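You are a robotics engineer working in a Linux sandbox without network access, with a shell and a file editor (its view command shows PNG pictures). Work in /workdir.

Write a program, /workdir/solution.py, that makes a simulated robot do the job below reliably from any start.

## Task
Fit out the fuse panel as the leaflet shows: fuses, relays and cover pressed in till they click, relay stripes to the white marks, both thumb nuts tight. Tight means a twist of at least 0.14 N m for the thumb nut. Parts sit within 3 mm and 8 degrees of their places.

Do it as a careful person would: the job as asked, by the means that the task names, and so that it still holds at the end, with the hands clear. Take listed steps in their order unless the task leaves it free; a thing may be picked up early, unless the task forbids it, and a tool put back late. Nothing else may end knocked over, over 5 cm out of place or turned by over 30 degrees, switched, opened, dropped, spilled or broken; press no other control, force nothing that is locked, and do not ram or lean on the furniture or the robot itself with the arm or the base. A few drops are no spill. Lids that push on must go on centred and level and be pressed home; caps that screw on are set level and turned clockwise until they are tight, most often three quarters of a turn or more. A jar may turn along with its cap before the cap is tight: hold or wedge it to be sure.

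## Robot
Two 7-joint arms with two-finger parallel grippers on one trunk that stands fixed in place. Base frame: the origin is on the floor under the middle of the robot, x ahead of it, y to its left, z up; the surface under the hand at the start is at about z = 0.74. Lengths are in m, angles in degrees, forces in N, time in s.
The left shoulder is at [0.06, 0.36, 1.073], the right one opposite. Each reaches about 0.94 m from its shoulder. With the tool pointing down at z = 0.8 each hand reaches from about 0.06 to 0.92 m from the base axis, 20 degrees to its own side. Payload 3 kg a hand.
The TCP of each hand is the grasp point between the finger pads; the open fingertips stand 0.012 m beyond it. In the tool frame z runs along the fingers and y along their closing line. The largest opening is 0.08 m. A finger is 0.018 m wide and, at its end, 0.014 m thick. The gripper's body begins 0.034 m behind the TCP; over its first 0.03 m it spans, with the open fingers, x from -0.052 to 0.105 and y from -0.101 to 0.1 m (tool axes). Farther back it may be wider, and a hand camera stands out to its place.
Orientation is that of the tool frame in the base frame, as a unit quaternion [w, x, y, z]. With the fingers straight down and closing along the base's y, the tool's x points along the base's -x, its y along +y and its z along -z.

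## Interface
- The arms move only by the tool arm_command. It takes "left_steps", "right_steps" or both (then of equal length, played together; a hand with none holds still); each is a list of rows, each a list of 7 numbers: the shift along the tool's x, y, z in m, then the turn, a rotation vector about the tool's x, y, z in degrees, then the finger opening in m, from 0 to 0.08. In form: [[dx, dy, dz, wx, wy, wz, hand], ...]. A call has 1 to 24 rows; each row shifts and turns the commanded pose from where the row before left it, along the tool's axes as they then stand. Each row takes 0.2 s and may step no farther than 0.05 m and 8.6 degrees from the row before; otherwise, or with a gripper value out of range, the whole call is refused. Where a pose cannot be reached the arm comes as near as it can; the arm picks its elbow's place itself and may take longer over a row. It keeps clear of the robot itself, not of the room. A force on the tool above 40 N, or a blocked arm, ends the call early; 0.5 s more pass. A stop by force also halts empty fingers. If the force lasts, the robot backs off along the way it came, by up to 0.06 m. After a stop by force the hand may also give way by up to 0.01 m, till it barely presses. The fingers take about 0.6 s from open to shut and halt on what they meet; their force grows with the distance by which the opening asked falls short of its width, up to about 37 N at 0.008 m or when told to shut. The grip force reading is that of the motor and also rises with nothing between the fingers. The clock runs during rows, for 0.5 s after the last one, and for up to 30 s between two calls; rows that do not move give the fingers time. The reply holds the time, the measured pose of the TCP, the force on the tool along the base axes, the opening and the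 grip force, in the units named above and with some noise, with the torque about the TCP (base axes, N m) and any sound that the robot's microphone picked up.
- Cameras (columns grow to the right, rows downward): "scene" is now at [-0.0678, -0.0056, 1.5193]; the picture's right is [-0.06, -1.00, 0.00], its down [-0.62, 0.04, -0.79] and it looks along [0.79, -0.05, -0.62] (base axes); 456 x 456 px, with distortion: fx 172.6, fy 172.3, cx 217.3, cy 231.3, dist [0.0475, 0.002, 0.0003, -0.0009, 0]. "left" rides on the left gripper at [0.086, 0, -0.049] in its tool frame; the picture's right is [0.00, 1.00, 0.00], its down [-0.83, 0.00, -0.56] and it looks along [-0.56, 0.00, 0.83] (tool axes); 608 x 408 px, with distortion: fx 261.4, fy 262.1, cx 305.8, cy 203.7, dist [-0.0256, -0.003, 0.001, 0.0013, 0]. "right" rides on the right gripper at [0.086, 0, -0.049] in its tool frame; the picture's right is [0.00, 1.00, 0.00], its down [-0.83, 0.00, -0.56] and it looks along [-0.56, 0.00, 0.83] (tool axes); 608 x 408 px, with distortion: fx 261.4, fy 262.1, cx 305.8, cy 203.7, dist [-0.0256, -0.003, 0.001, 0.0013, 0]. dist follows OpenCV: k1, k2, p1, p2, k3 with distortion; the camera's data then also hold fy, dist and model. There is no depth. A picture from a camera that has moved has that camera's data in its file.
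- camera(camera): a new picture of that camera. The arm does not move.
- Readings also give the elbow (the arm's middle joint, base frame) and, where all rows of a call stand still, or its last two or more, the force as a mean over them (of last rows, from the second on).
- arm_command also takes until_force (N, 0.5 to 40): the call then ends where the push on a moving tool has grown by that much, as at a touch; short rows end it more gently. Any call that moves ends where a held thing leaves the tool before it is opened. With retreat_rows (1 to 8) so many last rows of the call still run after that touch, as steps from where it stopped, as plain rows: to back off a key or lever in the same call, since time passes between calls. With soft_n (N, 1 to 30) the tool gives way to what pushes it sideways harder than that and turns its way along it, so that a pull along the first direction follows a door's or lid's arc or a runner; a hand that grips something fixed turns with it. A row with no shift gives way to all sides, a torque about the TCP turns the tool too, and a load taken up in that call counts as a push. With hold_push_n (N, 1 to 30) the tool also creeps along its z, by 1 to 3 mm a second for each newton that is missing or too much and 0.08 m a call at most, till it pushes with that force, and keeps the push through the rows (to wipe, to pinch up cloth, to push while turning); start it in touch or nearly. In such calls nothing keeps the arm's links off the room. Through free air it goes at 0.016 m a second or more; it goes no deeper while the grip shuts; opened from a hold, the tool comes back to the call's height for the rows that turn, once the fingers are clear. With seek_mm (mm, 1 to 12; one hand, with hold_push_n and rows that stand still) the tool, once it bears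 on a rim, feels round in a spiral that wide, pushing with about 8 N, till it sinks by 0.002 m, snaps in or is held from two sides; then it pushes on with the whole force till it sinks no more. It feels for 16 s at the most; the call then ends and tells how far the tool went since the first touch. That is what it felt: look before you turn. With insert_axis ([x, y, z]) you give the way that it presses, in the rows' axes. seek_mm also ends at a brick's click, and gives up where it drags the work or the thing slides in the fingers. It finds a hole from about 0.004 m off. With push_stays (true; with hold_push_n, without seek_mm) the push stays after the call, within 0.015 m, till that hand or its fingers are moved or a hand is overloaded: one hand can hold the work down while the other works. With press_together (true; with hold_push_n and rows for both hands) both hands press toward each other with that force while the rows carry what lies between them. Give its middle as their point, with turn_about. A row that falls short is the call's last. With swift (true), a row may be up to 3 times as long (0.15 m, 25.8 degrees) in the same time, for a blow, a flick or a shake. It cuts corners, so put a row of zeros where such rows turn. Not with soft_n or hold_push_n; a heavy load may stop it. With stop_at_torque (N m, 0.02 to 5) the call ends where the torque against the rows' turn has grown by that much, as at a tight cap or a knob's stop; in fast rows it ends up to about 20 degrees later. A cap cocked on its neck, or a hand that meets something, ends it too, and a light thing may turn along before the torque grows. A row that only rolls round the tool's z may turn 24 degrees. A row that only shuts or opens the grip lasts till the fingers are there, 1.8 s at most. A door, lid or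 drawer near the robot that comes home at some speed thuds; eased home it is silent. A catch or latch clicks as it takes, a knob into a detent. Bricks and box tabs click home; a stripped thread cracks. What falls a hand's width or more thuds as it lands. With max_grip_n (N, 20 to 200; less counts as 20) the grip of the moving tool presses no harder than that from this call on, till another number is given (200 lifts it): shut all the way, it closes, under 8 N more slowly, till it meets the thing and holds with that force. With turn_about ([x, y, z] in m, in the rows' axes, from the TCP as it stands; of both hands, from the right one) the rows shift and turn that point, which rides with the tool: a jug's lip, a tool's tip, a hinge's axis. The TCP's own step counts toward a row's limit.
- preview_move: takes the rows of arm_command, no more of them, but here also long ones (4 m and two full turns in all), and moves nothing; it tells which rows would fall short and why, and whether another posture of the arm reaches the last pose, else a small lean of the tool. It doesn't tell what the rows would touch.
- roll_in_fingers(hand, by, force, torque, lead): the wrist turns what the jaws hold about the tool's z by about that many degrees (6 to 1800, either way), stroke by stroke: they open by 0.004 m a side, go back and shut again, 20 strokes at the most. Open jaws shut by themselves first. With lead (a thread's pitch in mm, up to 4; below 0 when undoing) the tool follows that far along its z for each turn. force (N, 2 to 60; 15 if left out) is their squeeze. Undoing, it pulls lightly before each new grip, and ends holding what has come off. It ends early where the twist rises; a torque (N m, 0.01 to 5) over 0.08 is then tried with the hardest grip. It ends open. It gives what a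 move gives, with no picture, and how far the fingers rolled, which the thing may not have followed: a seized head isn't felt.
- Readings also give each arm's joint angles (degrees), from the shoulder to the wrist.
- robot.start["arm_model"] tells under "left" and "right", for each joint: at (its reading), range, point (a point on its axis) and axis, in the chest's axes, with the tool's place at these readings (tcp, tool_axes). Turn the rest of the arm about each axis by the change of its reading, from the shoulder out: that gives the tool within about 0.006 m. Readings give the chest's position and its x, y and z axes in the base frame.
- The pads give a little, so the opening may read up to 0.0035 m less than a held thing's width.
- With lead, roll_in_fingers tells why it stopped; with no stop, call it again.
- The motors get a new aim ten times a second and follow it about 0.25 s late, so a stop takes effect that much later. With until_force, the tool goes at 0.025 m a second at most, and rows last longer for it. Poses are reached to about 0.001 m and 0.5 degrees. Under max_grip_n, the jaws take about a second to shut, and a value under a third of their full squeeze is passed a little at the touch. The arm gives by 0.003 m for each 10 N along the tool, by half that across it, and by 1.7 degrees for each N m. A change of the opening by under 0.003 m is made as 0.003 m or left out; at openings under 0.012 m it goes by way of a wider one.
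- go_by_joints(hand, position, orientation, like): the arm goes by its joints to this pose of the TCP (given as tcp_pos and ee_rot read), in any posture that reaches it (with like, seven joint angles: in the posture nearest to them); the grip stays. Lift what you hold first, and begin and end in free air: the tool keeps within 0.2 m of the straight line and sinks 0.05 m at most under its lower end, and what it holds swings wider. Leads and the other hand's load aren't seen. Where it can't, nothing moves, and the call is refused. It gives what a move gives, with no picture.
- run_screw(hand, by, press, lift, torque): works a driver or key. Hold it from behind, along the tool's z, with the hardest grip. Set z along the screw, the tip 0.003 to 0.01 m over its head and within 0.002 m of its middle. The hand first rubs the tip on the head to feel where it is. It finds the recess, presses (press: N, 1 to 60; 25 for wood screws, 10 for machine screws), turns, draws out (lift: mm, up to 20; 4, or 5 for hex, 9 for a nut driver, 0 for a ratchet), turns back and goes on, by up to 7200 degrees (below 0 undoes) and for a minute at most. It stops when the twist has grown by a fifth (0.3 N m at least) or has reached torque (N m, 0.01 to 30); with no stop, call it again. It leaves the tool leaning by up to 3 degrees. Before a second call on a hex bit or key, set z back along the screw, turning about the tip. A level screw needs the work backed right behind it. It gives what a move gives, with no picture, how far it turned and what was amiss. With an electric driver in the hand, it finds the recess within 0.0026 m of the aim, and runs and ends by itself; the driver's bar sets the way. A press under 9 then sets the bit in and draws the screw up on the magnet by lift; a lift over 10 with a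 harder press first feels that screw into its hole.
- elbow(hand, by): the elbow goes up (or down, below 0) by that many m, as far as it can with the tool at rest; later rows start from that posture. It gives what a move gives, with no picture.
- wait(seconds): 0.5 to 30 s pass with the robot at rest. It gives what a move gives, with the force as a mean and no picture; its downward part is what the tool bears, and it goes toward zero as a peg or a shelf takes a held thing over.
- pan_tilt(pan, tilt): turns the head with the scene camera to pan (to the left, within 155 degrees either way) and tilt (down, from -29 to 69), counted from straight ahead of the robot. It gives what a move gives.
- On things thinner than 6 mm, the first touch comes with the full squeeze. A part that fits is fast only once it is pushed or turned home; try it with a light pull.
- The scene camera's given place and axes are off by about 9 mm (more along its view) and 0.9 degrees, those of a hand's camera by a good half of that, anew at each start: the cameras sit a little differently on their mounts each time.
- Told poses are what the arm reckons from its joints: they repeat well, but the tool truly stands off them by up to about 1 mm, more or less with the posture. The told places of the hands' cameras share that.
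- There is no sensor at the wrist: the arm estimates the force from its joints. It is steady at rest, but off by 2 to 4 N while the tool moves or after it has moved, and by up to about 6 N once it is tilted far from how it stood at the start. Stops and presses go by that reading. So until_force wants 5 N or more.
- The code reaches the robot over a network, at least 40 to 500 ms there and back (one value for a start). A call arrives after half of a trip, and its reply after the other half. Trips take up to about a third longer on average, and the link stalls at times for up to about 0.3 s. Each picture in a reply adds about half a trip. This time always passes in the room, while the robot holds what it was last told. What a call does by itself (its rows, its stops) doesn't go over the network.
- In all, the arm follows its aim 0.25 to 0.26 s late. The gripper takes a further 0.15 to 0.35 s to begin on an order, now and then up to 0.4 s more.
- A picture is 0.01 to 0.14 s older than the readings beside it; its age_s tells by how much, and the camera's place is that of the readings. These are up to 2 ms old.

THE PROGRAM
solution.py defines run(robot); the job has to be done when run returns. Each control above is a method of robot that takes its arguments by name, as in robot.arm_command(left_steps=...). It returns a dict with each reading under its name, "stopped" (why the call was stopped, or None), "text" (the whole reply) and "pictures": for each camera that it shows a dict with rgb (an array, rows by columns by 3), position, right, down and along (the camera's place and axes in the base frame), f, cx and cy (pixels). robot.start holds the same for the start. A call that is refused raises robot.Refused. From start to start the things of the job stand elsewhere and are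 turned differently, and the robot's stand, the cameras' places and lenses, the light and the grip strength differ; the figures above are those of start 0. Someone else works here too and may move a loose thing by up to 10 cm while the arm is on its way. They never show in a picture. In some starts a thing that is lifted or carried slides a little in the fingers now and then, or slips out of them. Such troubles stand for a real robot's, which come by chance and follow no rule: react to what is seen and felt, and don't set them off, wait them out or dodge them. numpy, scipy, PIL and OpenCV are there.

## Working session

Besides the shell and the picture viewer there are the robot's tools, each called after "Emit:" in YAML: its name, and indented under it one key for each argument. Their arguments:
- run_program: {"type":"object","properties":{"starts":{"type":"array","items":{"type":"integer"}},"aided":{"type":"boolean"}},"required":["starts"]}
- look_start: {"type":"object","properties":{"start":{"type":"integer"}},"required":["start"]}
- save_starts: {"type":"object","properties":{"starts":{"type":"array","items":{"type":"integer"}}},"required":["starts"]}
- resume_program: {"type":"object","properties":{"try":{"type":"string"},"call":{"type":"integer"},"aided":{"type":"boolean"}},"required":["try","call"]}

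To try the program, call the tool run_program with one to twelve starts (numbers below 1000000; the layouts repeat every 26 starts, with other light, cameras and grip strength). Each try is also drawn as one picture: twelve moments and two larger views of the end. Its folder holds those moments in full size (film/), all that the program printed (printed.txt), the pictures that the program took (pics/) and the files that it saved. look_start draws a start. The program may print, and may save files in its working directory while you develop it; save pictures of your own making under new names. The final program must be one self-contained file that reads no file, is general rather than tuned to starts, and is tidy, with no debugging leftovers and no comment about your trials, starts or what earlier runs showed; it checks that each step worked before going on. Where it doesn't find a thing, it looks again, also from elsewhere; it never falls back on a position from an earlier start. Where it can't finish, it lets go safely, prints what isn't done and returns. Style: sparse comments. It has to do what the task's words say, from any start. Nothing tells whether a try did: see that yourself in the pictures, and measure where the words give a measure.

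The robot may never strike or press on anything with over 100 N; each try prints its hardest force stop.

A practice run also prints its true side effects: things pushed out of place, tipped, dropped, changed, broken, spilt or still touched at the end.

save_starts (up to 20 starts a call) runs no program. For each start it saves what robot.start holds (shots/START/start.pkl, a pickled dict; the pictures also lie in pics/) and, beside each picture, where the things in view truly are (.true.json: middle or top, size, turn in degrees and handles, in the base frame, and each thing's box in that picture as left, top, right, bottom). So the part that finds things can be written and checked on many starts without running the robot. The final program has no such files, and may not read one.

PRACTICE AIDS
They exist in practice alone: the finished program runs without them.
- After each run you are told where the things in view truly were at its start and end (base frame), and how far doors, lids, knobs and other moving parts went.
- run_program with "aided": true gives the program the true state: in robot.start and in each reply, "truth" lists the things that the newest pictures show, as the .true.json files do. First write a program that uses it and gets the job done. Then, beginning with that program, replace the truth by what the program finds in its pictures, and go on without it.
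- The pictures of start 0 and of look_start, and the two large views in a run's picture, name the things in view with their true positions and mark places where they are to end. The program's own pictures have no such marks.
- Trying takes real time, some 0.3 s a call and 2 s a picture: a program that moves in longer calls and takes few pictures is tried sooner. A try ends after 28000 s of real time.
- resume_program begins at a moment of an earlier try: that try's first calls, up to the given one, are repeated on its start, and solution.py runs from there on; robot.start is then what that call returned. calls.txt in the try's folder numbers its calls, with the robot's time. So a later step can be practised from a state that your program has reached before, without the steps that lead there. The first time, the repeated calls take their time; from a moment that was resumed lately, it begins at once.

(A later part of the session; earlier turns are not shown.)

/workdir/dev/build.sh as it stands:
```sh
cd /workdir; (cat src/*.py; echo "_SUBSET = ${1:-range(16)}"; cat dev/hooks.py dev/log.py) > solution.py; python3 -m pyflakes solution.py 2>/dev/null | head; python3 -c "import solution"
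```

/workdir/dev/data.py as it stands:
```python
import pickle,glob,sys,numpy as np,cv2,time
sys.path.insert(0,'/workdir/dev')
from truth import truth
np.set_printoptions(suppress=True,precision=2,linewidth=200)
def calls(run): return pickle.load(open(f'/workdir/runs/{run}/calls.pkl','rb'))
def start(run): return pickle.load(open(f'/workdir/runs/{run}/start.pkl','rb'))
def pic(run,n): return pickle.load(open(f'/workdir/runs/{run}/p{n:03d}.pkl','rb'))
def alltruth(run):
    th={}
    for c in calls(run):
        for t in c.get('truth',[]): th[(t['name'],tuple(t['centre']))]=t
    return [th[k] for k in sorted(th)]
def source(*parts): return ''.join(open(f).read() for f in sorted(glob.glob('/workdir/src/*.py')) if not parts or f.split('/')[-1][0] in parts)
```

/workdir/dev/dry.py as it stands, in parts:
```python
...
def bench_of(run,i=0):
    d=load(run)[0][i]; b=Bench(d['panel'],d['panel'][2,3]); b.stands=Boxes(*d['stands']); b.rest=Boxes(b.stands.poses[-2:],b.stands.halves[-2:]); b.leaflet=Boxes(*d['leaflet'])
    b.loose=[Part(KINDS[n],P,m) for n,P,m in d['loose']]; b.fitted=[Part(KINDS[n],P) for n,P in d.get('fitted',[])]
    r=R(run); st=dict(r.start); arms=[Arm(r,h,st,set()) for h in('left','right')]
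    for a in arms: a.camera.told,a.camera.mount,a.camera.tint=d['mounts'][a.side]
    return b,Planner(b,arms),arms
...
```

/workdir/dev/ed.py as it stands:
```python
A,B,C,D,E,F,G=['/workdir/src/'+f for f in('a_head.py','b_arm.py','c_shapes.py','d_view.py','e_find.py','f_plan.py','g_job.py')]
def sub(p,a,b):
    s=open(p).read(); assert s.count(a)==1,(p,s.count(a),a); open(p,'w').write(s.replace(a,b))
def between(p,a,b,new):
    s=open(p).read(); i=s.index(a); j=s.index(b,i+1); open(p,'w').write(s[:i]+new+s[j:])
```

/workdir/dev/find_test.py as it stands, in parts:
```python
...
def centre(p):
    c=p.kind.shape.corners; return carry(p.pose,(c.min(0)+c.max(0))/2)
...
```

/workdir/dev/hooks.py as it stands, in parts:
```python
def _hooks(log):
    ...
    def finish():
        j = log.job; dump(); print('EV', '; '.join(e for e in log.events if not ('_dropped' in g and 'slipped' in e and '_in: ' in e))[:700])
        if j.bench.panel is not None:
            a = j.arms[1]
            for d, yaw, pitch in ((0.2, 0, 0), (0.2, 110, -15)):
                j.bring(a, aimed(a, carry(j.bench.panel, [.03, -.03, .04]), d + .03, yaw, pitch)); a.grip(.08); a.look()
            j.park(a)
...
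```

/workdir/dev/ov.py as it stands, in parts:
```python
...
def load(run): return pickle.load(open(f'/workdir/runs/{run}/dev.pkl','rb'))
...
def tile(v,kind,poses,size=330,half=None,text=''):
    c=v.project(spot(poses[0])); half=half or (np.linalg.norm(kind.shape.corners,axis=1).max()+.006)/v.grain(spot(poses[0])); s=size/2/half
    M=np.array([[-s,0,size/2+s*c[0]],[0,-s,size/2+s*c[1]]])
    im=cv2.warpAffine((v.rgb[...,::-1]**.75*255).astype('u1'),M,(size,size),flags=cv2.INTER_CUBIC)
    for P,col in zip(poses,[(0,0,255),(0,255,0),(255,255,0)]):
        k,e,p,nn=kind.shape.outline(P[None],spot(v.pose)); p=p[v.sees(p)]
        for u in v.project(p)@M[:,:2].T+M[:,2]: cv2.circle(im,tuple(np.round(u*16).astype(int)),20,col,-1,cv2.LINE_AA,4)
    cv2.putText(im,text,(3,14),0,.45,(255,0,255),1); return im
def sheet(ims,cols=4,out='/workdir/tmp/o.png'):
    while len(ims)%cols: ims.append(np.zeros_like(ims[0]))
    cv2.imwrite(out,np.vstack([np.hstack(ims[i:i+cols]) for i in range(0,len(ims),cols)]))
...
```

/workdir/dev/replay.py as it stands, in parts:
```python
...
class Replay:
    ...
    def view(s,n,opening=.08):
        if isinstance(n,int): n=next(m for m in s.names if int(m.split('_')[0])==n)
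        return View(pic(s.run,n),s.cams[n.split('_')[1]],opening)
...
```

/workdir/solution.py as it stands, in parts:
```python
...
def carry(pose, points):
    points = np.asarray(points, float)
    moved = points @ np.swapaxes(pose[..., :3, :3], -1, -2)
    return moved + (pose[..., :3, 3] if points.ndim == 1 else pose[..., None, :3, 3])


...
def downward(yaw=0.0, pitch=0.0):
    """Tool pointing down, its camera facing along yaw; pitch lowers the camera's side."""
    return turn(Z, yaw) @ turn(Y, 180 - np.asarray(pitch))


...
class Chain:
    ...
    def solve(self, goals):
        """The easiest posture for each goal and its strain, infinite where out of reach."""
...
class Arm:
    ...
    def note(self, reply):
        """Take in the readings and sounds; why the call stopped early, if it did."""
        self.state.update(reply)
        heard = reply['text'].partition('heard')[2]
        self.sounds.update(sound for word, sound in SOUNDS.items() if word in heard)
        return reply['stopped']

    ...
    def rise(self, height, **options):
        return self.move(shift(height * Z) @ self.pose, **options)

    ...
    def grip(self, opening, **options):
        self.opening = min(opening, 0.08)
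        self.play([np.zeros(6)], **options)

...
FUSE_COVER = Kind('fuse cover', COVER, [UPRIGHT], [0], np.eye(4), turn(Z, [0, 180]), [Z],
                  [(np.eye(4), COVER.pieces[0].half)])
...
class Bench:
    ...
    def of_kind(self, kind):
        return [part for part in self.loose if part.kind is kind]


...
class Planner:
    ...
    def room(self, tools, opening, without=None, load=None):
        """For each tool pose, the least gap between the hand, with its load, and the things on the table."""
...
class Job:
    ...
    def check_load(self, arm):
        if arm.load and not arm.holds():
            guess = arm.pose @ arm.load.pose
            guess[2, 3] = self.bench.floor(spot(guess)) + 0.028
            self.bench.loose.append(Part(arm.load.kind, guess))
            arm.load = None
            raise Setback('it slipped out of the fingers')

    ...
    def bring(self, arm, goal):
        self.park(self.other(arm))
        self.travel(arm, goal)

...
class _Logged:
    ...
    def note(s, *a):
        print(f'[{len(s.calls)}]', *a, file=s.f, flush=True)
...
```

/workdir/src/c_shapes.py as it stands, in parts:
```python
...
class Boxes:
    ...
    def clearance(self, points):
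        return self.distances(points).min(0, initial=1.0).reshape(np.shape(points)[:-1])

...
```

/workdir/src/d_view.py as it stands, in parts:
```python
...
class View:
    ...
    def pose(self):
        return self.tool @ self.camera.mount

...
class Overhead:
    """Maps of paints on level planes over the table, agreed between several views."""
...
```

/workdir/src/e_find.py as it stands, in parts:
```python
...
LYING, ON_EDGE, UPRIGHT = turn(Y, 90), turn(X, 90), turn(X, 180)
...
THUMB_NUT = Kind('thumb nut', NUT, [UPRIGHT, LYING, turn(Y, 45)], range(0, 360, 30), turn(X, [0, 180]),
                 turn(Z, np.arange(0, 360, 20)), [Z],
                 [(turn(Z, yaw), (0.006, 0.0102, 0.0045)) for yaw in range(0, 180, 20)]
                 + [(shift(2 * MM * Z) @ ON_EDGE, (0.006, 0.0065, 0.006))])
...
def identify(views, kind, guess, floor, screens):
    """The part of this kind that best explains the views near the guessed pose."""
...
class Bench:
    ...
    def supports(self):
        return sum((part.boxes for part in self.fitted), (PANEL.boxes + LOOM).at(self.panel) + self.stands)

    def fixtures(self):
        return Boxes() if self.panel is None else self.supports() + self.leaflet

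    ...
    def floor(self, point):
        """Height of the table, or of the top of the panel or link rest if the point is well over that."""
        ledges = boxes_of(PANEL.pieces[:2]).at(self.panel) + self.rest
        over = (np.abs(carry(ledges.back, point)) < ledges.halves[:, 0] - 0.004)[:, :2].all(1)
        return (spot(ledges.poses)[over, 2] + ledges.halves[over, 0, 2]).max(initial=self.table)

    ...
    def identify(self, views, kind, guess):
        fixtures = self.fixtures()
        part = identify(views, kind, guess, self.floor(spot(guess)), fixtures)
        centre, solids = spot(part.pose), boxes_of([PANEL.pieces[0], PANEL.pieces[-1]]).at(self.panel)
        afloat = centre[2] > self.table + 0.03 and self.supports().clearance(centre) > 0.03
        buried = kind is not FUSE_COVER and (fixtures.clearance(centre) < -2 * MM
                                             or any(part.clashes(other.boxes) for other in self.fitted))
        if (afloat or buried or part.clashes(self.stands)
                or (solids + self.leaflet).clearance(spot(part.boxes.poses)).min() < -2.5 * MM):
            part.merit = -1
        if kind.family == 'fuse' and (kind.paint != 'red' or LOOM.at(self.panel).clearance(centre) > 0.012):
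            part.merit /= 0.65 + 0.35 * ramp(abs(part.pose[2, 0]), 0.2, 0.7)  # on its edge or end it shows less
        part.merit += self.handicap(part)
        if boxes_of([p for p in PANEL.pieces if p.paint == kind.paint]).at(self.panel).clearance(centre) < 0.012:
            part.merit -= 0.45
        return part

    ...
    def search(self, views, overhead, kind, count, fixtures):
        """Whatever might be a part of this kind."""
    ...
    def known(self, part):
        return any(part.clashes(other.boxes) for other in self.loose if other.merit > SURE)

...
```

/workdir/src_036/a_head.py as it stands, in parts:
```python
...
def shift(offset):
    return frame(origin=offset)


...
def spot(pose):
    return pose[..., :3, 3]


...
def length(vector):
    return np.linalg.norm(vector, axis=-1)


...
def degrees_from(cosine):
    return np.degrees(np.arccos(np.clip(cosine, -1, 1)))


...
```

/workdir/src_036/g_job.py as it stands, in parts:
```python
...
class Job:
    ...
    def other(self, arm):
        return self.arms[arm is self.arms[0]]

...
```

```bash
cd /workdir; cat > dev/t26.py <<'E'
from dry import *
import os
run='038_start5'; S,V=load(run); cs=calls(run)
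ns=lambda a,b:[c['n'] for i,c in enumerate(cs) if 'n' in c and a<=i<=b]
b,pl,arms=bench_of(run,max(i for i,s in enumerate(S) if s['call']<=229))
true=np.array([.494,-.091,.774])
for a,z in((219,229),(229,283),(283,325)):
    vs=[view(run,n,S) for n in ns(a,z)]; oh=Overhead(vs,b.table,b.leaflet); print('--',len(vs))
    raw=identify(vs,THUMB_NUT,shift(true)@UPRIGHT,b.floor(true),b.fixtures()); print('raw',spot(raw.pose).round(4)*1e3,raw.pose[:3,2],raw.merit)
    for p in b.search(vs,oh,THUMB_NUT,1,b.fixtures()):
        if p.merit>0 or length(spot(p.pose)-true)<.03: print('   ',spot(p.pose).round(4)*1e3,p.pose[:3,2],round(p.merit,2),b.known(p))
    if a==219: sheet([tile(v,THUMB_NUT,[raw.pose],size=360,text='') for v in vs],2)
E
dev/py dev/t26.py; grep -n "def sheet" -A4 dev/*.py | head -8
```

```text
-- 2
raw [496.2 -92.1 773.7] [-0.07  0.06 -1.  ] 0.7791267815662065
    [496.1 -92.1 773.7] [-0.09  0.06 -0.99] -1 False
    [496.1 -92.  773.6] [-0.07  0.08 -0.99] -1 False
    [486.8 -85.7 763.4] [0.48 0.48 0.74] -0.23 True
    [496.1 -92.1 773.6] [-0.05  0.07 -1.  ] -1 False
    [496.1 -92.1 773.6] [-0.05  0.07 -1.  ] -1 False
-- 16
raw [495.5 -93.  774.6] [ 0.05 -0.   -1.  ] 0.893798888636878
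    [ 848.6 -294.9  748.6] [ 0.  0. -1.] 1.05 True
    [495.8 -93.  774.4] [-0.03  0.01 -1.  ] -1 False
    [495.8 -92.7 774.2] [-0.04  0.06 -1.  ] -1 False
    [495.5 -92.7 773.8] [-0.04  0.04 -1.  ] -1 False
-- 12
raw [495.7 -92.9 774.7] [ 0.03  0.05 -1.  ] 0.908350217884691
    [ 849.1 -295.   748.6] [-0.  0. -1.] 0.95 True
    [496.  -92.8 774.4] [-0.02  0.07 -1.  ] -1 False
    [496.  -92.8 774.5] [-0.03  0.07 -1.  ] -1 False
    [495.8 -92.8 774. ] [-0.08  0.04 -1.  ] -1 False
dev/ov.py:19:def sheet(ims,cols=4,out='/workdir/tmp/o.png'):
dev/ov.py-20-    while len(ims)%cols: ims.append(np.zeros_like(ims[0]))
dev/ov.py-21-    cv2.imwrite(out,np.vstack([np.hstack(ims[i:i+cols]) for i in range(0,len(ims),cols)]))
dev/ov.py-22-if __name__=='__main__':
dev/ov.py-23-    ims=[]; run=sys.argv[1]
```

View /workdir/tmp/o.png

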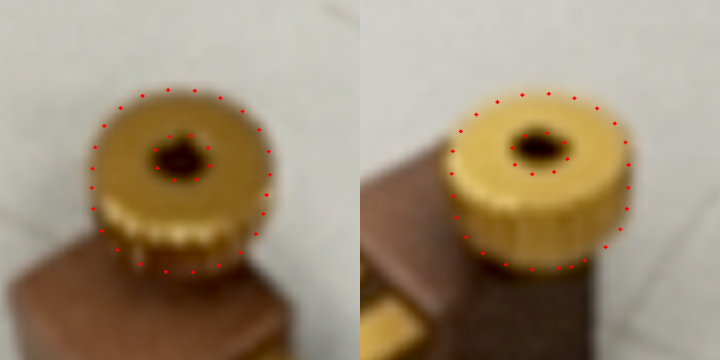

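```bash
cd /workdir; cat > tmp/e.py <<'E'
from ed import *
sub(E,"""        afloat = centre[2] > self.table + 0.03 and self.supports().clearance(centre) > 0.03
""","""        props = sum((other.boxes for other in self.loose if other.kind is not kind), self.supports())
        afloat = centre[2] > self.table + 0.03 and props.clearance(centre) > 0.03
""")
E
dev/py tmp/e.py; dev/py dev/t26.py | head -8
for r in runs/01[6-9]_* runs/02[0125]_* runs/03[0-2]_*; do [ -f $r/trace.txt ] || continue; grep -q "FORCED" $r/trace.txt && continue; awk -v r=$(basename $r) '/>> fit /{part=$4" "$5" "$6} /SETBACK/ && /slipped/ {printf "%s %s %s in %s\n", r, $1, part, $5}' $r/trace.txt; done; ls -d runs/01[6-9]_* runs/02[0125]_* runs/03[0-2]_* | wc -l
```

```text
-- 2
raw [496.2 -92.1 773.7] [-0.07  0.06 -1.  ] 0.7791267815662065
    [496.1 -92.1 773.7] [-0.09  0.06 -0.99] 0.76 False
    [496.1 -92.  773.6] [-0.07  0.08 -0.99] 0.74 False
    [486.8 -85.7 763.4] [0.48 0.48 0.74] -0.23 True
-- 16
raw [495.5 -93.  774.6] [ 0.05 -0.   -1.  ] 0.893798888636878
    [ 848.6 -294.9  748.6] [ 0.  0. -1.] 1.05 True
016_start0 [1198] main link  in pick
016_start0 [1264] main link  in pick
016_start0 [1348] main link  in pick
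016_start0 [1426] main link  in pick
016_start0 [1492] main link  in pick
016_start0 [1577] main link  in lay_down
018_start16 [59] main link  in offer
019_start18 [61] black relay 1 in hand_over
019_start18 [557] green fuse 6 in hand_over
019_start21 [722] yellow fuse 8 in lay_down
019_start23 [152] blue relay 2 in offer
019_start25 [131] blue relay 2 in pick
019_start25 [284] brown relay 4 in hand_over
020_start17 [89]  in lay_down
021_start14 [951] thumb nut 2 in start_thread
021_start17 [501] blue fuse 5 in hand_over
021_start18 [234] brown relay 4 in hand_over
022_start13 [61]  in lay_down
022_start13 [80]  in lay_down
022_start13 [142] blue relay 2 in pick
022_start13 [211] black relay 3 in pick
022_start13 [415] brown relay 4 in hand_over
022_start13 [779] green fuse 6 in press_in
022_start16 [330] yellow fuse 2 in press_in
022_start2 [103]  in lay_down
022_start2 [836] thumb nut 2 in pick
022_start22 [72] black relay 1 in press_in
022_start22 [396] black relay 3 in hand_over
025_start11 [105] blue relay 2 in hand_over
025_start11 [345] yellow fuse 2 in lay_down
025_start13 [564] green fuse 6 in hand_over
025_start13 [615] green fuse 6 in hand_over
025_start22 [818] thumb nut 2 in pick
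025_start5 [83] black relay 1 in hand_over
025_start5 [218] black relay 3 in pick
031_start106 [88] thumb nut 1 in pick
031_start106 [113] thumb nut 1 in screw_on
031_start114 [58] main link  in pick
031_start114 [595] thumb nut 2 in screw_on
032_start18 [293] thumb nut 2 in screw_on
62
```

```bash
cd /workdir; cat > dev/rain2.py <<'E'


_offers = Job.offers; _count = collections.Counter(); _rng = None
def _offers2(s, arm, seat):
    global _rng
    _rng = _rng or np.random.default_rng(int(_LOG.start['left_tcp_pos'][0] * 1e4))
    b = s.bench; home = _LOG.__dict__.setdefault('home', {}).setdefault(seat.name, arm.pose)
    if _count[seat.name] < _DROPS.get(seat.name, 0):
        _count[seat.name] += 1
        goal = b.panel @ seat.pose
        for _ in range(30):
            f = _rng.uniform(.05, .95); p = spot(home) * (1 - f) + spot(goal) * f + _rng.uniform(-.04, .04, 3)
            if seat.kind.family == 'fuse' and b.of_kind(FUSE_COVER): p = carry(b.of_kind(FUSE_COVER)[0].pose, [_rng.uniform(-.08, .08), _rng.uniform(-.01, .01), 0])
            p[2] = _rng.uniform(.84, .88) if seat.kind.family != 'fuse' else .83
            tool = shift(p) @ downward(_rng.uniform(0, 360), _rng.uniform(-25, 5) * (seat.kind.family == 'fuse'))
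            if arm.chain.solve(tool)[1][0] < 3 and s.planner.room(tool[None], arm.width, load=arm.load)[0] > .02:
                s.bring(arm, tool)
                _LOG.note('!! FORCED DROP', seat.name, spot(arm.pose).round(3)); _LOG.events.append(f'D{seat.kind.family[0]}{len(_LOG.calls)}')
                arm.grip(arm.load.width + 0.004); arm.rise(0.04); arm.grip(0); s.check_load(arm)
                break
    yield from _offers(s, arm, seat)
Job.offers = _offers2
E
sh dev/build.sh "[6,12,15]"; cat dev/rain2.py >> solution.py; cat >> solution.py <<'E'
_DROPS = {'orange fuse 3': 1, 'main link': 4, 'fuse cover': 5}
Job.make_room = lambda s: True; Planner.crowded = lambda s, p: False
E
sed -i "s/if not ('_dropped' in g and 'slipped' in e and '_in: ' in e)/if not (('_dropped' in g or '_DROPS' in g) and 'slipped' in e and ('_in: ' in e or 'link: ' in e))/" dev/hooks.py solution.py; python3 -c "import solution"
```

```text
(no output)
```

Emit:
run_program:
  starts: [17,3,7,8,11,13,20,23]
  aided: true

```text
start 17: the program ran to its end; ended at 1155 s after 616 calls; force stops 0; side effects: none; picture: runs/039_start17/film.png
truly, at the start (base frame, m): copper link middle [0.592, -0.203, 0.755], turned 1.0 degrees; green fuse middle [0.894, 0.304, 0.744], turned -157.0 degrees; yellow fuse middle [0.685, 0.229, 0.744], turned 118.0 degrees; orange fuse middle [0.452, 0.177, 0.744], turned -96.0 degrees; yellow fuse middle [0.616, 0.216, 0.745], turned 80.0 degrees; blue fuse middle [0.538, 0.073, 0.744], turned -103.0 degrees; green fuse middle [0.47, 0.073, 0.744], turned 123.0 degrees; red fuse middle [0.753, 0.196, 0.75], turned -44.0 degrees; yellow fuse middle [0.721, 0.481, 0.744], turned 77.0 degrees; black relay middle [0.543, -0.391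, 0.753], turned -78.0 degrees; blue relay middle [0.459, -0.096, 0.753], turned -55.0 degrees; black relay middle [0.51, -0.255, 0.753], turned 130.0 degrees; brown relay middle [0.742, -0.146, 0.753], turned -5.0 degrees; thumb nut middle [0.695, -0.443, 0.746], turned -168.0 degrees; thumb nut middle [0.426, -0.227, 0.746], turned -122.0 degrees; fuse cover middle [0.76, 0.34, 0.76], turned -90.0 degrees
truly, at the end (base frame, m): copper link middle [0.666, -0.067, 0.77], turned -90.0 degrees; green fuse middle [0.894, 0.304, 0.744], turned -157.0 degrees; yellow fuse middle [0.685, 0.229, 0.744], turned 118.0 degrees; orange fuse middle [0.631, 0.108, 0.779], turned 90.0 degrees; yellow fuse middle [0.616, 0.216, 0.745], turned 80.0 degrees; blue fuse middle [0.538, 0.073, 0.744], turned -103.0 degrees; green fuse middle [0.47, 0.073, 0.744], turned 123.0 degrees; red fuse middle [0.753, 0.196, 0.75], turned -44.0 degrees; yellow fuse middle [0.721, 0.481, 0.744], turned 77.0 degrees; black relay middle [0.543, -0.391, 0.753], turned -78.0 degrees; blue relay middle [0.459, -0.096, 0.753], turned -55.0 degrees; black relay middle [0.51, -0.255, 0.753], turned 130.0 degrees; brown relay middle [0.742, -0.146, 0.753], turned -5.0 degrees; thumb nut middle [0.695, -0.443, 0.746], turned -168.0 degrees; thumb nut middle [0.426, -0.227, 0.746], turned -122.0 degrees; fuse cover middle [0.559, 0.246, 0.773], turned -157.0 degrees
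Not done: fuse cover
EV Dl155; main link@190 pick: the jaws missed it; Dl223; drag; Dl281; Dc354; fuse cover@381 pick: the jaws missed it; fuse cover@405 pick: the jaws missed it; Dc430; survey; survey; survey

start 3: the program ran to its end; ended at 1372 s after 700 calls; force stops 0; side effects: fb holder2 was pushed out of place; picture: runs/039_start3/film.png
truly, at the start (base frame, m): copper link middle [0.6, -0.242, 0.755], turned 1.0 degrees; green fuse middle [0.738, 0.211, 0.744], turned -70.0 degrees; yellow fuse middle [0.509, 0.191, 0.744], turned -31.0 degrees; orange fuse middle [0.573, 0.299, 0.745], turned 180.0 degrees; yellow fuse middle [0.721, 0.477, 0.744], turned 81.0 degrees; blue fuse middle [0.484, 0.04, 0.744], turned -120.0 degrees; green fuse middle [0.562, 0.006, 0.744], turned 45.0 degrees; red fuse middle [0.658, 0.16, 0.744], turned -131.0 degrees; yellow fuse middle [0.519, 0.268, 0.744], turned -128.0 degrees; black relay middle [0.758, -0.022, 0.753], turned -13.0 degrees; blue relay middle [0.526, -0.065, 0.753], turned 176.0 degrees; black relay middle [0.416, -0.195, 0.753], turned -13.0 degrees; brown relay middle [0.452, -0.088, 0.753], turned -136.0 degrees; thumb nut middle [0.786, -0.201, 0.746], turned -168.0 degrees; thumb nut middle [0.496, -0.256, 0.746], turned -63.0 degrees; fuse cover middle [0.811, 0.295, 0.76], turned -95.0 degrees
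truly, at the end (base frame, m): copper link middle [0.693, -0.398, 0.745], turned 83.0 degrees; green fuse middle [0.738, 0.211, 0.744], turned -70.0 degrees; yellow fuse middle [0.509, 0.191, 0.744], turned -31.0 degrees; orange fuse middle [0.631, 0.058, 0.778], turned 90.0 degrees; yellow fuse middle [0.721, 0.477, 0.744], turned 81.0 degrees; blue fuse middle [0.484, 0.04, 0.744], turned -120.0 degrees; green fuse middle [0.562, 0.006, 0.744], turned 45.0 degrees; red fuse middle [0.658, 0.16, 0.744], turned -131.0 degrees; yellow fuse middle [0.519, 0.268, 0.744], turned -128.0 degrees; black relay middle [0.758, -0.022, 0.753], turned -13.0 degrees; blue relay middle [0.526, -0.065, 0.753], turned 176.0 degrees; black relay middle [0.416, -0.195, 0.753], turned -13.0 degrees; brown relay middle [0.452, -0.088, 0.753], turned -136.0 degrees; thumb nut middle [0.786, -0.201, 0.746], turned -168.0 degrees; thumb nut middle [0.496, -0.256, 0.746], turned -63.0 degrees; fuse cover middle [0.811, 0.295, 0.76], turned -95.0 degrees
Not done: main link, fuse cover
EV Dl108; lay_; drag; Dl193; survey; drag; main link@312 pick: the fingers met something on their way down; main link@341 pick: the fingers met something on their way down; drag; main link@392 pick: the fingers met something on their way down; main link@421 pick: the fingers met something on their way down; main link@450 pick: the fingers met something on their way down; main link@479 pick: the fingers met something on their way down; drag; main link@530 pick: the fingers met something on their way down; drag; main link@581 pick: the fingers met something on their way down; main link@610 pick: the fingers met something on their way down; main link@639 pick: the fingers met something on their wa

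start 7: the program ran to its end; ended at 1641 s after 886 calls; force stops 1, the hardest at 40 N; side effects: none; picture: runs/039_start7/film.png
truly, at the start (base frame, m): copper link middle [0.577, -0.276, 0.755], turned 3.0 degrees; green fuse middle [0.827, 0.072, 0.744], turned -108.0 degrees; yellow fuse middle [0.751, 0.156, 0.744], turned -2.0 degrees; orange fuse middle [0.656, 0.173, 0.746], turned -78.0 degrees; yellow fuse middle [0.488, 0.224, 0.744], turned 71.0 degrees; blue fuse middle [0.542, 0.038, 0.744], turned -103.0 degrees; green fuse middle [0.424, 0.066, 0.744], turned 110.0 degrees; red fuse middle [0.777, 0.389, 0.744], turned 131.0 degrees; yellow fuse middle [0.788, -0.024, 0.75], turned -5.0 degrees; black relay middle [0.801, -0.152, 0.753], turned -54.0 degrees; blue relay middle [0.846, -0.267, 0.753], turned -132.0 degrees; black relay middle [0.471, -0.072, 0.753], turned -171.0 degrees; brown relay middle [0.702, -0.381, 0.753], turned -94.0 degrees; thumb nut middle [0.541, -0.381, 0.746], turned 30.0 degrees; thumb nut middle [0.504, -0.026, 0.746], turned -172.0 degrees; fuse cover middle [0.93, 0.301, 0.76], turned -169.0 degrees
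truly, at the end (base frame, m): copper link middle [0.666, -0.118, 0.77], turned 90.0 degrees; green fuse middle [0.827, 0.072, 0.744], turned -108.0 degrees; yellow fuse middle [0.751, 0.156, 0.744], turned -2.0 degrees; orange fuse middle [0.631, 0.058, 0.778], turned 90.0 degrees; yellow fuse middle [0.488, 0.224, 0.744], turned 71.0 degrees; blue fuse middle [0.542, 0.038, 0.744], turned -103.0 degrees; green fuse middle [0.424, 0.066, 0.744], turned 110.0 degrees; red fuse middle [0.777, 0.389, 0.744], turned 131.0 degrees; yellow fuse middle [0.788, -0.024, 0.75], turned -5.0 degrees; black relay middle [0.801, -0.152, 0.753], turned -54.0 degrees; blue relay middle [0.846, -0.267, 0.753], turned -132.0 degrees; black relay middle [0.468, -0.077, 0.753], turned -170.0 degrees; brown relay middle [0.702, -0.381, 0.753], turned -94.0 degrees; thumb nut middle [0.541, -0.381, 0.746], turned 30.0 degrees; thumb nut middle [0.504, -0.026, 0.746], turned -172.0 degrees; fuse cover middle [0.552, -0.055, 0.78], turned -32.0 degrees
Not done: fuse cover
EV lay_; Dl131; drag; lay_; Dl219; Dl254; drag; drag; drag; main link@356 pick: the fingers met something on their way down; lay_; Dl412; drag; main link@478 pick: the fingers met something on their way down; main link@507 pick: the fingers met something on their way down; drag; main link@555 pick: it slipped out of the fingers; lay_; Dc657; fuse cover@685 pick: it has moved; fuse cover@705 pick: it has moved; survey; survey; survey

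start 8: the program ran to its end; ended at 1620 s after 951 calls; force stops 0; side effects: none; picture: runs/039_start8/film.png
truly, at the start (base frame, m): copper link middle [0.577, -0.283, 0.755], turned -29.0 degrees; green fuse middle [0.577, 0.402, 0.744], turned 116.0 degrees; yellow fuse middle [0.649, 0.111, 0.744], turned 61.0 degrees; orange fuse middle [0.503, -0.092, 0.744], turned 153.0 degrees; yellow fuse middle [0.778, 0.306, 0.744], turned 101.0 degrees; blue fuse middle [0.534, -0.033, 0.744], turned -66.0 degrees; green fuse middle [0.706, 0.352, 0.744], turned 180.0 degrees; red fuse middle [0.818, 0.11, 0.744], turned 74.0 degrees; yellow fuse middle [0.534, 0.106, 0.744], turned 144.0 degrees; black relay middle [0.494, -0.401, 0.753], turned -142.0 degrees; blue relay middle [0.506, -0.165, 0.753], turned -1.0 degrees; black relay middle [0.813, -0.242, 0.753], turned 153.0 degrees; brown relay middle [0.657, -0.544, 0.753], turned 107.0 degrees; thumb nut middle [0.75, -0.431, 0.746], turned -83.0 degrees; thumb nut middle [0.804, -0.193, 0.746], turned 67.0 degrees; fuse cover middle [0.87, 0.197, 0.76], turned -2.0 degrees
truly, at the end (base frame, m): copper link middle [0.666, -0.167, 0.77], turned 90.0 degrees; green fuse middle [0.577, 0.402, 0.744], turned 116.0 degrees; yellow fuse middle [0.65, 0.11, 0.744], turned 61.0 degrees; orange fuse middle [0.631, 0.008, 0.778], turned -90.0 degrees; yellow fuse middle [0.778, 0.306, 0.744], turned 101.0 degrees; blue fuse middle [0.534, -0.033, 0.744], turned -66.0 degrees; green fuse middle [0.706, 0.352, 0.744], turned 180.0 degrees; red fuse middle [0.818, 0.105, 0.744], turned 74.0 degrees; yellow fuse middle [0.526, 0.112, 0.744], turned 144.0 degrees; black relay middle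 [0.494, -0.401, 0.753], turned -142.0 degrees; blue relay middle [0.506, -0.165, 0.753], turned -1.0 degrees; black relay middle [0.813, -0.242, 0.753], turned 153.0 degrees; brown relay middle [0.657, -0.544, 0.753], turned 107.0 degrees; thumb nut middle [0.75, -0.431, 0.746], turned -83.0 degrees; thumb nut middle [0.804, -0.193, 0.746], turned 67.0 degrees; fuse cover middle [0.63, -0.025, 0.781], turned -90.0 degrees
The panel is fitted out.
EV Dl109; drag; drag; drag; drag; Dl233; drag; drag; Dl313; lay_; drag; drag; Dl424; Dc500; Dc534; Dc569; survey; Dc664; survey; fuse cover@751 pick: the jaws missed it; drag; fuse cover@802 pick: it has moved; lay_; fuse cover@852 pick: it has moved; Dc883

start 11: the program ran to its end; ended at 2939 s after 2008 calls; force stops 0; side effects: none; picture: runs/039_start11/film.png
truly, at the start (base frame, m): copper link middle [0.483, -0.113, 0.755], turned -9.0 degrees; green fuse middle [0.538, 0.095, 0.744], turned 52.0 degrees; yellow fuse middle [0.728, 0.257, 0.744], turned 167.0 degrees; orange fuse middle [0.666, 0.209, 0.744], turned -78.0 degrees; yellow fuse middle [0.842, 0.23, 0.744], turned 176.0 degrees; blue fuse middle [0.423, 0.37, 0.744], turned 141.0 degrees; green fuse middle [0.505, 0.159, 0.744], turned -136.0 degrees; red fuse middle [0.532, 0.333, 0.744], turned -31.0 degrees; yellow fuse middle [0.823, 0.329, 0.744], turned -140.0 degrees; black relay middle [0.59, -0.17, 0.753], turned 68.0 degrees; blue relay middle [0.798, -0.352, 0.753], turned 108.0 degrees; black relay middle [0.576, -0.32, 0.753], turned -78.0 degrees; brown relay middle [0.789, -0.054, 0.753], turned -70.0 degrees; thumb nut middle [0.486, 0.043, 0.746], turned 161.0 degrees; thumb nut middle [0.771, -0.125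, 0.746], turned 60.0 degrees; fuse cover middle [0.598, 0.502, 0.76], turned -177.0 degrees
truly, at the end (base frame, m): copper link middle [0.664, -0.067, 0.77], turned 90.0 degrees; green fuse middle [0.538, 0.095, 0.744], turned 52.0 degrees; yellow fuse middle [0.728, 0.257, 0.744], turned 167.0 degrees; orange fuse middle [0.631, 0.108, 0.778], turned 90.0 degrees; yellow fuse middle [0.842, 0.23, 0.744], turned 176.0 degrees; blue fuse middle [0.423, 0.37, 0.744], turned 141.0 degrees; green fuse middle [0.505, 0.159, 0.744], turned -136.0 degrees; red fuse middle [0.532, 0.333, 0.744], turned -31.0 degrees; yellow fuse middle [0.823, 0.329, 0.744], turned -140.0 degrees; black relay middle [0.414, -0.021, 0.753], turned -179.0 degrees; blue relay middle [0.798, -0.352, 0.753], turned 108.0 degrees; black relay middle [0.576, -0.32, 0.753], turned -78.0 degrees; brown relay middle [0.789, -0.054, 0.753], turned -70.0 degrees; thumb nut middle [0.486, 0.043, 0.746], turned 161.0 degrees; thumb nut middle [0.771, -0.125, 0.746], turned 60.0 degrees; fuse cover middle [0.408, 0.18, 0.76], turned -120.0 degrees
Not done: fuse cover
EV Dl111; Dl147; drag; Dl205; lay_; drag; Dl299; drag; Dc394; Dc428; Dc462; fuse cover@495 pick: the jaws missed it; Dc526; Dc560; fuse cover@671 press_in: it did not go onto its seat; lay_; fuse cover@697 pick: it has moved; fuse cover@800 press_in: it did not go onto its seat; lay_; fuse cover@908 press_in: it did not go onto its seat; lay_; fuse cover@1016 press_in: it did not go onto its seat; lay_; fuse cover@1124 press_in: it did not go onto its seat; lay_; fuse cover@1232 press_in: it did not go onto its seat; lay_; fuse cover@1340 press_in: it did not go onto its seat; lay_; fuse cover@1448 press_in: it did not go onto its seat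; lay_; fuse cover@1556 press_in: it did not go onto its sea

start 13: the program ran to its end; ended at 1563 s after 922 calls; force stops 0; side effects: fb holder2 was pushed out of place; picture: runs/039_start13/film.png
truly, at the start (base frame, m): copper link middle [0.486, -0.152, 0.755], turned 16.0 degrees; green fuse middle [0.814, 0.124, 0.744], turned -92.0 degrees; yellow fuse middle [0.769, 0.188, 0.744], turned 33.0 degrees; orange fuse middle [0.628, 0.178, 0.744], turned -137.0 degrees; yellow fuse middle [0.441, 0.264, 0.744], turned 169.0 degrees; blue fuse middle [0.442, 0.339, 0.744], turned 167.0 degrees; green fuse middle [0.804, 0.254, 0.744], turned 169.0 degrees; red fuse middle [0.832, 0.171, 0.744], turned -27.0 degrees; yellow fuse middle [0.794, 0.024, 0.748], turned -5.0 degrees; black relay middle [0.812, -0.102, 0.753], turned -20.0 degrees; blue relay middle [0.592, -0.213, 0.753], turned -105.0 degrees; black relay middle [0.501, -0.416, 0.753], turned -43.0 degrees; brown relay middle [0.802, -0.06, 0.758], turned 81.0 degrees; thumb nut middle [0.79, -0.154, 0.746], turned 90.0 degrees; thumb nut middle [0.695, -0.179, 0.746], turned 35.0 degrees; fuse cover middle [0.871, 0.393, 0.76], turned 110.0 degrees
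truly, at the end (base frame, m): 
Not done: fuse cover
EV Dl109; drag; drag; Dl195; Dl231; drag; Dl290; drag; drag; main link@372 pick: the fingers met something on their way down; main link@401 pick: the fingers met something on their way down; drag; main link@452 pick: the fingers met something on their way down; main link@481 pick: the fingers met something on their way down; main link@510 pick: the fingers met something on their way down; main link@539 pick: the fingers met something on their way down; drag; main link@590 pick: the fingers met something on their way down; lay_; Dc745; survey; survey; survey

start 20: the program ran to its end; ended at 1846 s after 1222 calls; force stops 1, the hardest at 40 N; side effects: none; picture: runs/039_start20/film.png
truly, at the start (base frame, m): copper link middle [0.486, -0.25, 0.755], turned -30.0 degrees; green fuse middle [0.602, 0.384, 0.744], turned -41.0 degrees; yellow fuse middle [0.765, 0.012, 0.748], turned 102.0 degrees; orange fuse middle [0.552, 0.106, 0.744], turned 136.0 degrees; yellow fuse middle [0.511, -0.079, 0.744], turned -153.0 degrees; blue fuse middle [0.689, 0.374, 0.744], turned 158.0 degrees; green fuse middle [0.517, -0.018, 0.744], turned -16.0 degrees; red fuse middle [0.827, 0.121, 0.744], turned -114.0 degrees; yellow fuse middle [0.499, 0.045, 0.744], turned 2.0 degrees; black relay middle [0.481, -0.139, 0.753], turned -147.0 degrees; blue relay middle [0.573, -0.236, 0.753], turned -98.0 degrees; black relay middle [0.573, -0.293, 0.753], turned 96.0 degrees; brown relay middle [0.822, -0.275, 0.753], turned -30.0 degrees; thumb nut middle [0.82, -0.149, 0.746], turned 52.0 degrees; thumb nut middle [0.74, -0.469, 0.746], turned 43.0 degrees; fuse cover middle [0.831, 0.298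, 0.76], turned 60.0 degrees
truly, at the end (base frame, m): 
Not done: fuse cover
EV Dl108; drag; drag; Dl188; main link@217 pick: it has moved; lay_; Dl274; drag; drag; lay_; Dl390; Dc463; fuse cover@491 pick: it has moved; fuse cover@509 pick: it has moved; fuse cover@526 pick: it has moved; fuse cover@543 pick: it has moved; Dc568; survey; Dc662; survey; survey; survey; fuse cover@852 pick: it has moved; Dc886; Dc913; fuse cover@1024 press_in: it did not go onto its seat; lay_; survey; survey; survey

start 23: the program ran to its end; ended at 1388 s after 804 calls; force stops 0; side effects: none; picture: runs/039_start23/film.png
truly, at the start (base frame, m): copper link middle [0.444, -0.146, 0.755], turned 15.0 degrees; green fuse middle [0.511, 0.095, 0.744], turned -10.0 degrees; yellow fuse middle [0.436, 0.37, 0.744], turned -134.0 degrees; orange fuse middle [0.623, 0.213, 0.745], turned 80.0 degrees; yellow fuse middle [0.791, 0.232, 0.744], turned -180.0 degrees; blue fuse middle [0.545, 0.23, 0.744], turned 137.0 degrees; green fuse middle [0.515, 0.362, 0.744], turned 47.0 degrees; red fuse middle [0.842, 0.32, 0.744], turned -34.0 degrees; yellow fuse middle [0.799, 0.138, 0.748], turned 9.0 degrees; black relay middle [0.792, -0.281, 0.753], turned 174.0 degrees; blue relay middle [0.764, -0.084, 0.753], turned 5.0 degrees; black relay middle [0.791, -0.185, 0.753], turned -105.0 degrees; brown relay middle [0.759, 0.064, 0.757], turned -161.0 degrees; thumb nut middle [0.668, -0.372, 0.746], turned 105.0 degrees; thumb nut middle [0.81, -0.015, 0.746], turned 171.0 degrees; fuse cover middle [0.759, 0.359, 0.76], turned -89.0 degrees
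truly, at the end (base frame, m): copper link middle [0.666, -0.066, 0.77], turned 90.0 degrees; green fuse middle [0.511, 0.095, 0.744], turned -10.0 degrees; yellow fuse middle [0.436, 0.37, 0.744], turned -134.0 degrees; orange fuse middle [0.631, 0.108, 0.778], turned 90.0 degrees; yellow fuse middle [0.791, 0.232, 0.744], turned -180.0 degrees; blue fuse middle [0.494, 0.252, 0.744], turned 103.0 degrees; green fuse middle [0.515, 0.362, 0.744], turned 47.0 degrees; red fuse middle [0.845, 0.318, 0.744], turned -33.0 degrees; yellow fuse middle [0.799, 0.138, 0.748], turned 9.0 degrees; black relay middle [0.792, -0.281, 0.753], turned 174.0 degrees; blue relay middle [0.764, -0.084, 0.753], turned 5.0 degrees; black relay middle [0.791, -0.185, 0.753], turned -105.0 degrees; brown relay middle [0.759, 0.064, 0.757], turned -161.0 degrees; thumb nut middle [0.668, -0.372, 0.746], turned 105.0 degrees; thumb nut middle [0.81, -0.015, 0.746], turned 171.0 degrees; fuse cover middle [0.738, 0.294, 0.775], turned -172.0 degrees
Not done: fuse cover
EV orange fuse 3@61 hand_over: it slipped out of the fingers; lay_; Dl158; Dl193; main link@222 pick: it has moved; Dl255; Dl291; drag; lay_; Dc449; Dc485; fuse cover@512 pick: it has moved; fuse cover@536 pick: the jaws missed it; fuse cover@560 pick: it has moved; fuse cover@586 pick: it slipped out of the fingers; Dc617; survey; survey; survey
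```

```bash
cd /workdir; cat dev/ov.py dev/acc.py | head -70; cat > dev/t27.py <<'E'
"""after each forced drop: true landing pose and what the inspections gave"""
from dry import *
import re,os
pat,word,name=sys.argv[1],sys.argv[2],sys.argv[3]
for f in sorted(glob.glob(f'/workdir/runs/{pat}/trace.txt')):
    run=f.split('/')[-2]; cs=calls(run); L=open(f).read().split('\n'); row=[]
    D=[int(m[1]) for l in L if (m:=re.match(r'\[(\d+)\] !! FORCED DROP .*'+word,l))]
    for d,nxt in zip(D,D[1:]+[len(cs)]):
        t=next((t for c in cs[d+6:nxt] if c['call']=='camera' for t in c.get('truth',[]) if t['name']==name),None)
        ins=[m for l in L if (m:=re.match(r'\[(\d+)\] << inspect  = <.*'+word+r' m(\S+) (\[.*?\]) z(\[.*?\])',l)) and d<int(m[1])<nxt]
        print(run[9:],d,t and (np.round(np.array(t['centre'])*1e3).astype(int).tolist(),'tilt',t['tilt'],'turn',t['turn'] if 'turn' in t else ''),'|',' '.join(f"@{m[1]} m{m[2]} {np.round(eval(m[3])).astype(int).tolist()} t{degrees_from(-eval(m[4])[2]):.0f}" for m in ins[:2]),len(ins))
E
dev/py dev/t27.py '039*' cover 'fuse cover'
```

```text
"""ov.py run n... : overlay fitted contours on logged views"""
from data import *
exec(source())
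KINDS={k.name:k for k in [*FUSES.values(),*RELAYS.values(),THUMB_NUT,MAIN_LINK,FUSE_COVER]}
def load(run): return pickle.load(open(f'/workdir/runs/{run}/dev.pkl','rb'))
class Cam: pass
def view(run,n,states=None):
    states=states or load(run)[0]; cs=calls(run); i=[i for i,c in enumerate(cs) if c.get('n')==n][0]; c=dict(cs[i-1]); c.update(cs[i]); side=c['args']['camera']
    cam=Camera.__new__(Camera); cam.told,cam.mount,cam.tint=states[-1]['mounts'][side]
    v=View(pic(run,n),cam,c[side+'_grip_width']); v.call=c; return v
def tile(v,kind,poses,size=330,half=None,text=''):
    c=v.project(spot(poses[0])); half=half or (np.linalg.norm(kind.shape.corners,axis=1).max()+.006)/v.grain(spot(poses[0])); s=size/2/half
    M=np.array([[-s,0,size/2+s*c[0]],[0,-s,size/2+s*c[1]]])
    im=cv2.warpAffine((v.rgb[...,::-1]**.75*255).astype('u1'),M,(size,size),flags=cv2.INTER_CUBIC)
    for P,col in zip(poses,[(0,0,255),(0,255,0),(255,255,0)]):
        k,e,p,nn=kind.shape.outline(P[None],spot(v.pose)); p=p[v.sees(p)]
        for u in v.project(p)@M[:,:2].T+M[:,2]: cv2.circle(im,tuple(np.round(u*16).astype(int)),20,col,-1,cv2.LINE_AA,4)
    cv2.putText(im,text,(3,14),0,.45,(255,0,255),1); return im
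def sheet(ims,cols=4,out='/workdir/tmp/o.png'):
    while len(ims)%cols: ims.append(np.zeros_like(ims[0]))
    cv2.imwrite(out,np.vstack([np.hstack(ims[i:i+cols]) for i in range(0,len(ims),cols)]))
if __name__=='__main__':
    ims=[]; run=sys.argv[1]
    for a in sys.argv[2:]:
        if ':' in a: run,a=a.split(':')
        states,views=load(run)
        for name,n,cp,op,kn,P,m,prior in views:
            if n==int(a):
                v=view(run,n,states); ims.append(tile(v,KINDS[kn],[P],text=f'{n} {name} {m:.2f}'))
    sheet(ims,min(4,len(ims)))
"""acc.py runs... : errors of logged fits against the aided truth"""
from ov import *
def middle(kind,P):
    c=kind.shape.corners; return carry(P,(c.min(0)+c.max(0))/2)
def true_at(cs,i,name,p):
    ts=[t for t in cs[i].get('truth',[]) if t['name']==name]
    return min(ts,key=lambda t:np.linalg.norm(np.array(t['centre'])-p)) if ts else None
def records(run):
    states,views=load(run); cs=calls(run); idx={c['n']:i for i,c in enumerate(cs) if 'n' in c}
    for name,n,cp,op,kn,P,m,prior in views:
        k=KINDS[kn]; t=true_at(cs,idx[n],kn,middle(k,P))
        if t: yield dict(run=run,name=name,n=n,cam=cp,kind=k,P=P,m=m,prior=prior,t=t,side=cs[idx[n]]['args']['camera'],tool=cp@inverse(states[-1]['mounts'][cs[idx[n]]['args']['camera']][1]),call=idx[n])
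if __name__=='__main__':
  rows=collections.defaultdict(list)
  for run in sys.argv[1:]:
    last=None
    for r in records(run):
        k,P,t=r['kind'],r['P'],r['t']; e=(middle(k,P)-t['centre'])*1e3; tilt=degrees_from(-P[2,2])-t['tilt']
        if r['name']=='find_held':
            T=r['tool']; e0=(middle(k,T@r['prior'])-t['centre'])*1e3; role='give' if r['prior'][2,2]<.7 else 'take' if abs(T[2,2])<.85 else 'seat'
            rows[role,k.family].append([*T[:3,:3].T@e,tilt,*T[:3,:3].T@e0,degrees_from(-(T@r['prior'])[2,2])-t['tilt'],r['m'],r['n']])
        elif r['name']=='follow' or last is not P:
            rows[r['name'],k.family].append([*e,tilt,e@P[:3,2],0,0,0,r['m'],r['n']])
        last=P
  for key in sorted(rows):
    a=np.array(rows[key]); print(key,len(a),'mean',a.mean(0)[:9].round(1),'sd',a.std(0)[:8].round(1),'worst',a[np.argsort(-np.linalg.norm(a[:,:3]-np.median(a[:,:3],0),axis=1))[:2]][:,[0,1,2,3,9]].round(1).tolist())
11 394 ([592, 279, 776], 'tilt', 12, 'turn', '') | @411 m0.79 [592, 279, 776] t11 1
11 428 ([566, 460, 760], 'tilt', 0, 'turn', '') | @445 m1.41 [566, 461, 760] t0 1
11 462 ([558, 442, 763], 'tilt', 90, 'turn', '') | @479 m0.93 [557, 443, 761] t0 @509 m1.29 [553, 431, 760] t0 2
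11 526 ([617, 460, 760], 'tilt', 180, 'turn', '') | @543 m1.35 [617, 461, 760] t0 1
11 560 ([606, 228, 762], 'tilt', 175, 'turn', '') | @577 m1.18 [606, 228, 762] t0 @685 m0.64 [408, 181, 760] t0 14
13 745 None |  0
17 354 ([672, 121, 782], 'tilt', 86, 'turn', '') | @371 m1.20 [671, 120, 778] t0 @395 m1.22 [673, 118, 778] t0 3
17 430 ([559, 246, 773], 'tilt', 172, 'turn', '') |  0
20 463 None | @480 m0.81 [695, 123, 766] t24 @499 m0.79 [695, 123, 766] t24 5
20 568 None | @645 m0.45 [784, 170, 766] t18 1
20 662 None | @842 m0.42 [757, 233, 769] t0 @866 m0.89 [845, 256, 760] t0 2
20 886 None | @902 m0.78 [619, -24, 787] t11 1
20 913 None | @930 m0.42 [713, 201, 778] t11 1
23 449 ([665, 243, 768], 'tilt', 25, 'turn', '') | @466 m0.79 [670, 237, 759] t0 1
23 485 ([657, 218, 768], 'tilt', 25, 'turn', '') | @502 m1.08 [659, 219, 760] t0 @520 m1.06 [657, 219, 760] t0 5
23 617 ([738, 294, 775], 'tilt', 176, 'turn', '') |  0
7 657 ([552, -51, 780], 'tilt', 15, 'turn', '') | @674 m0.58 [546, -57, 767] t11 @693 m0.41 [528, -51, 760] t0 2
8 500 ([768, 97, 777], 'tilt', 92, 'turn', '') | @517 m1.05 [768, 94, 773] t8 1
8 534 ([792, 144, 768], 'tilt', 167, 'turn', '') | @551 m1.20 [792, 145, 769] t11 1
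8 569 ([787, 137, 769], 'tilt', 168, 'turn', '') | @646 m1.07 [788, 138, 770] t14 1
8 664 ([800, 77, 777], 'tilt', 90, 'turn', '') | @735 m0.75 [802, 77, 770] t8 @765 m1.44 [840, 86, 766] t18 6
8 883 ([594, 119, 770], 'tilt', 11, 'turn', '') | @900 m1.18 [594, 120, 770] t11 1
```

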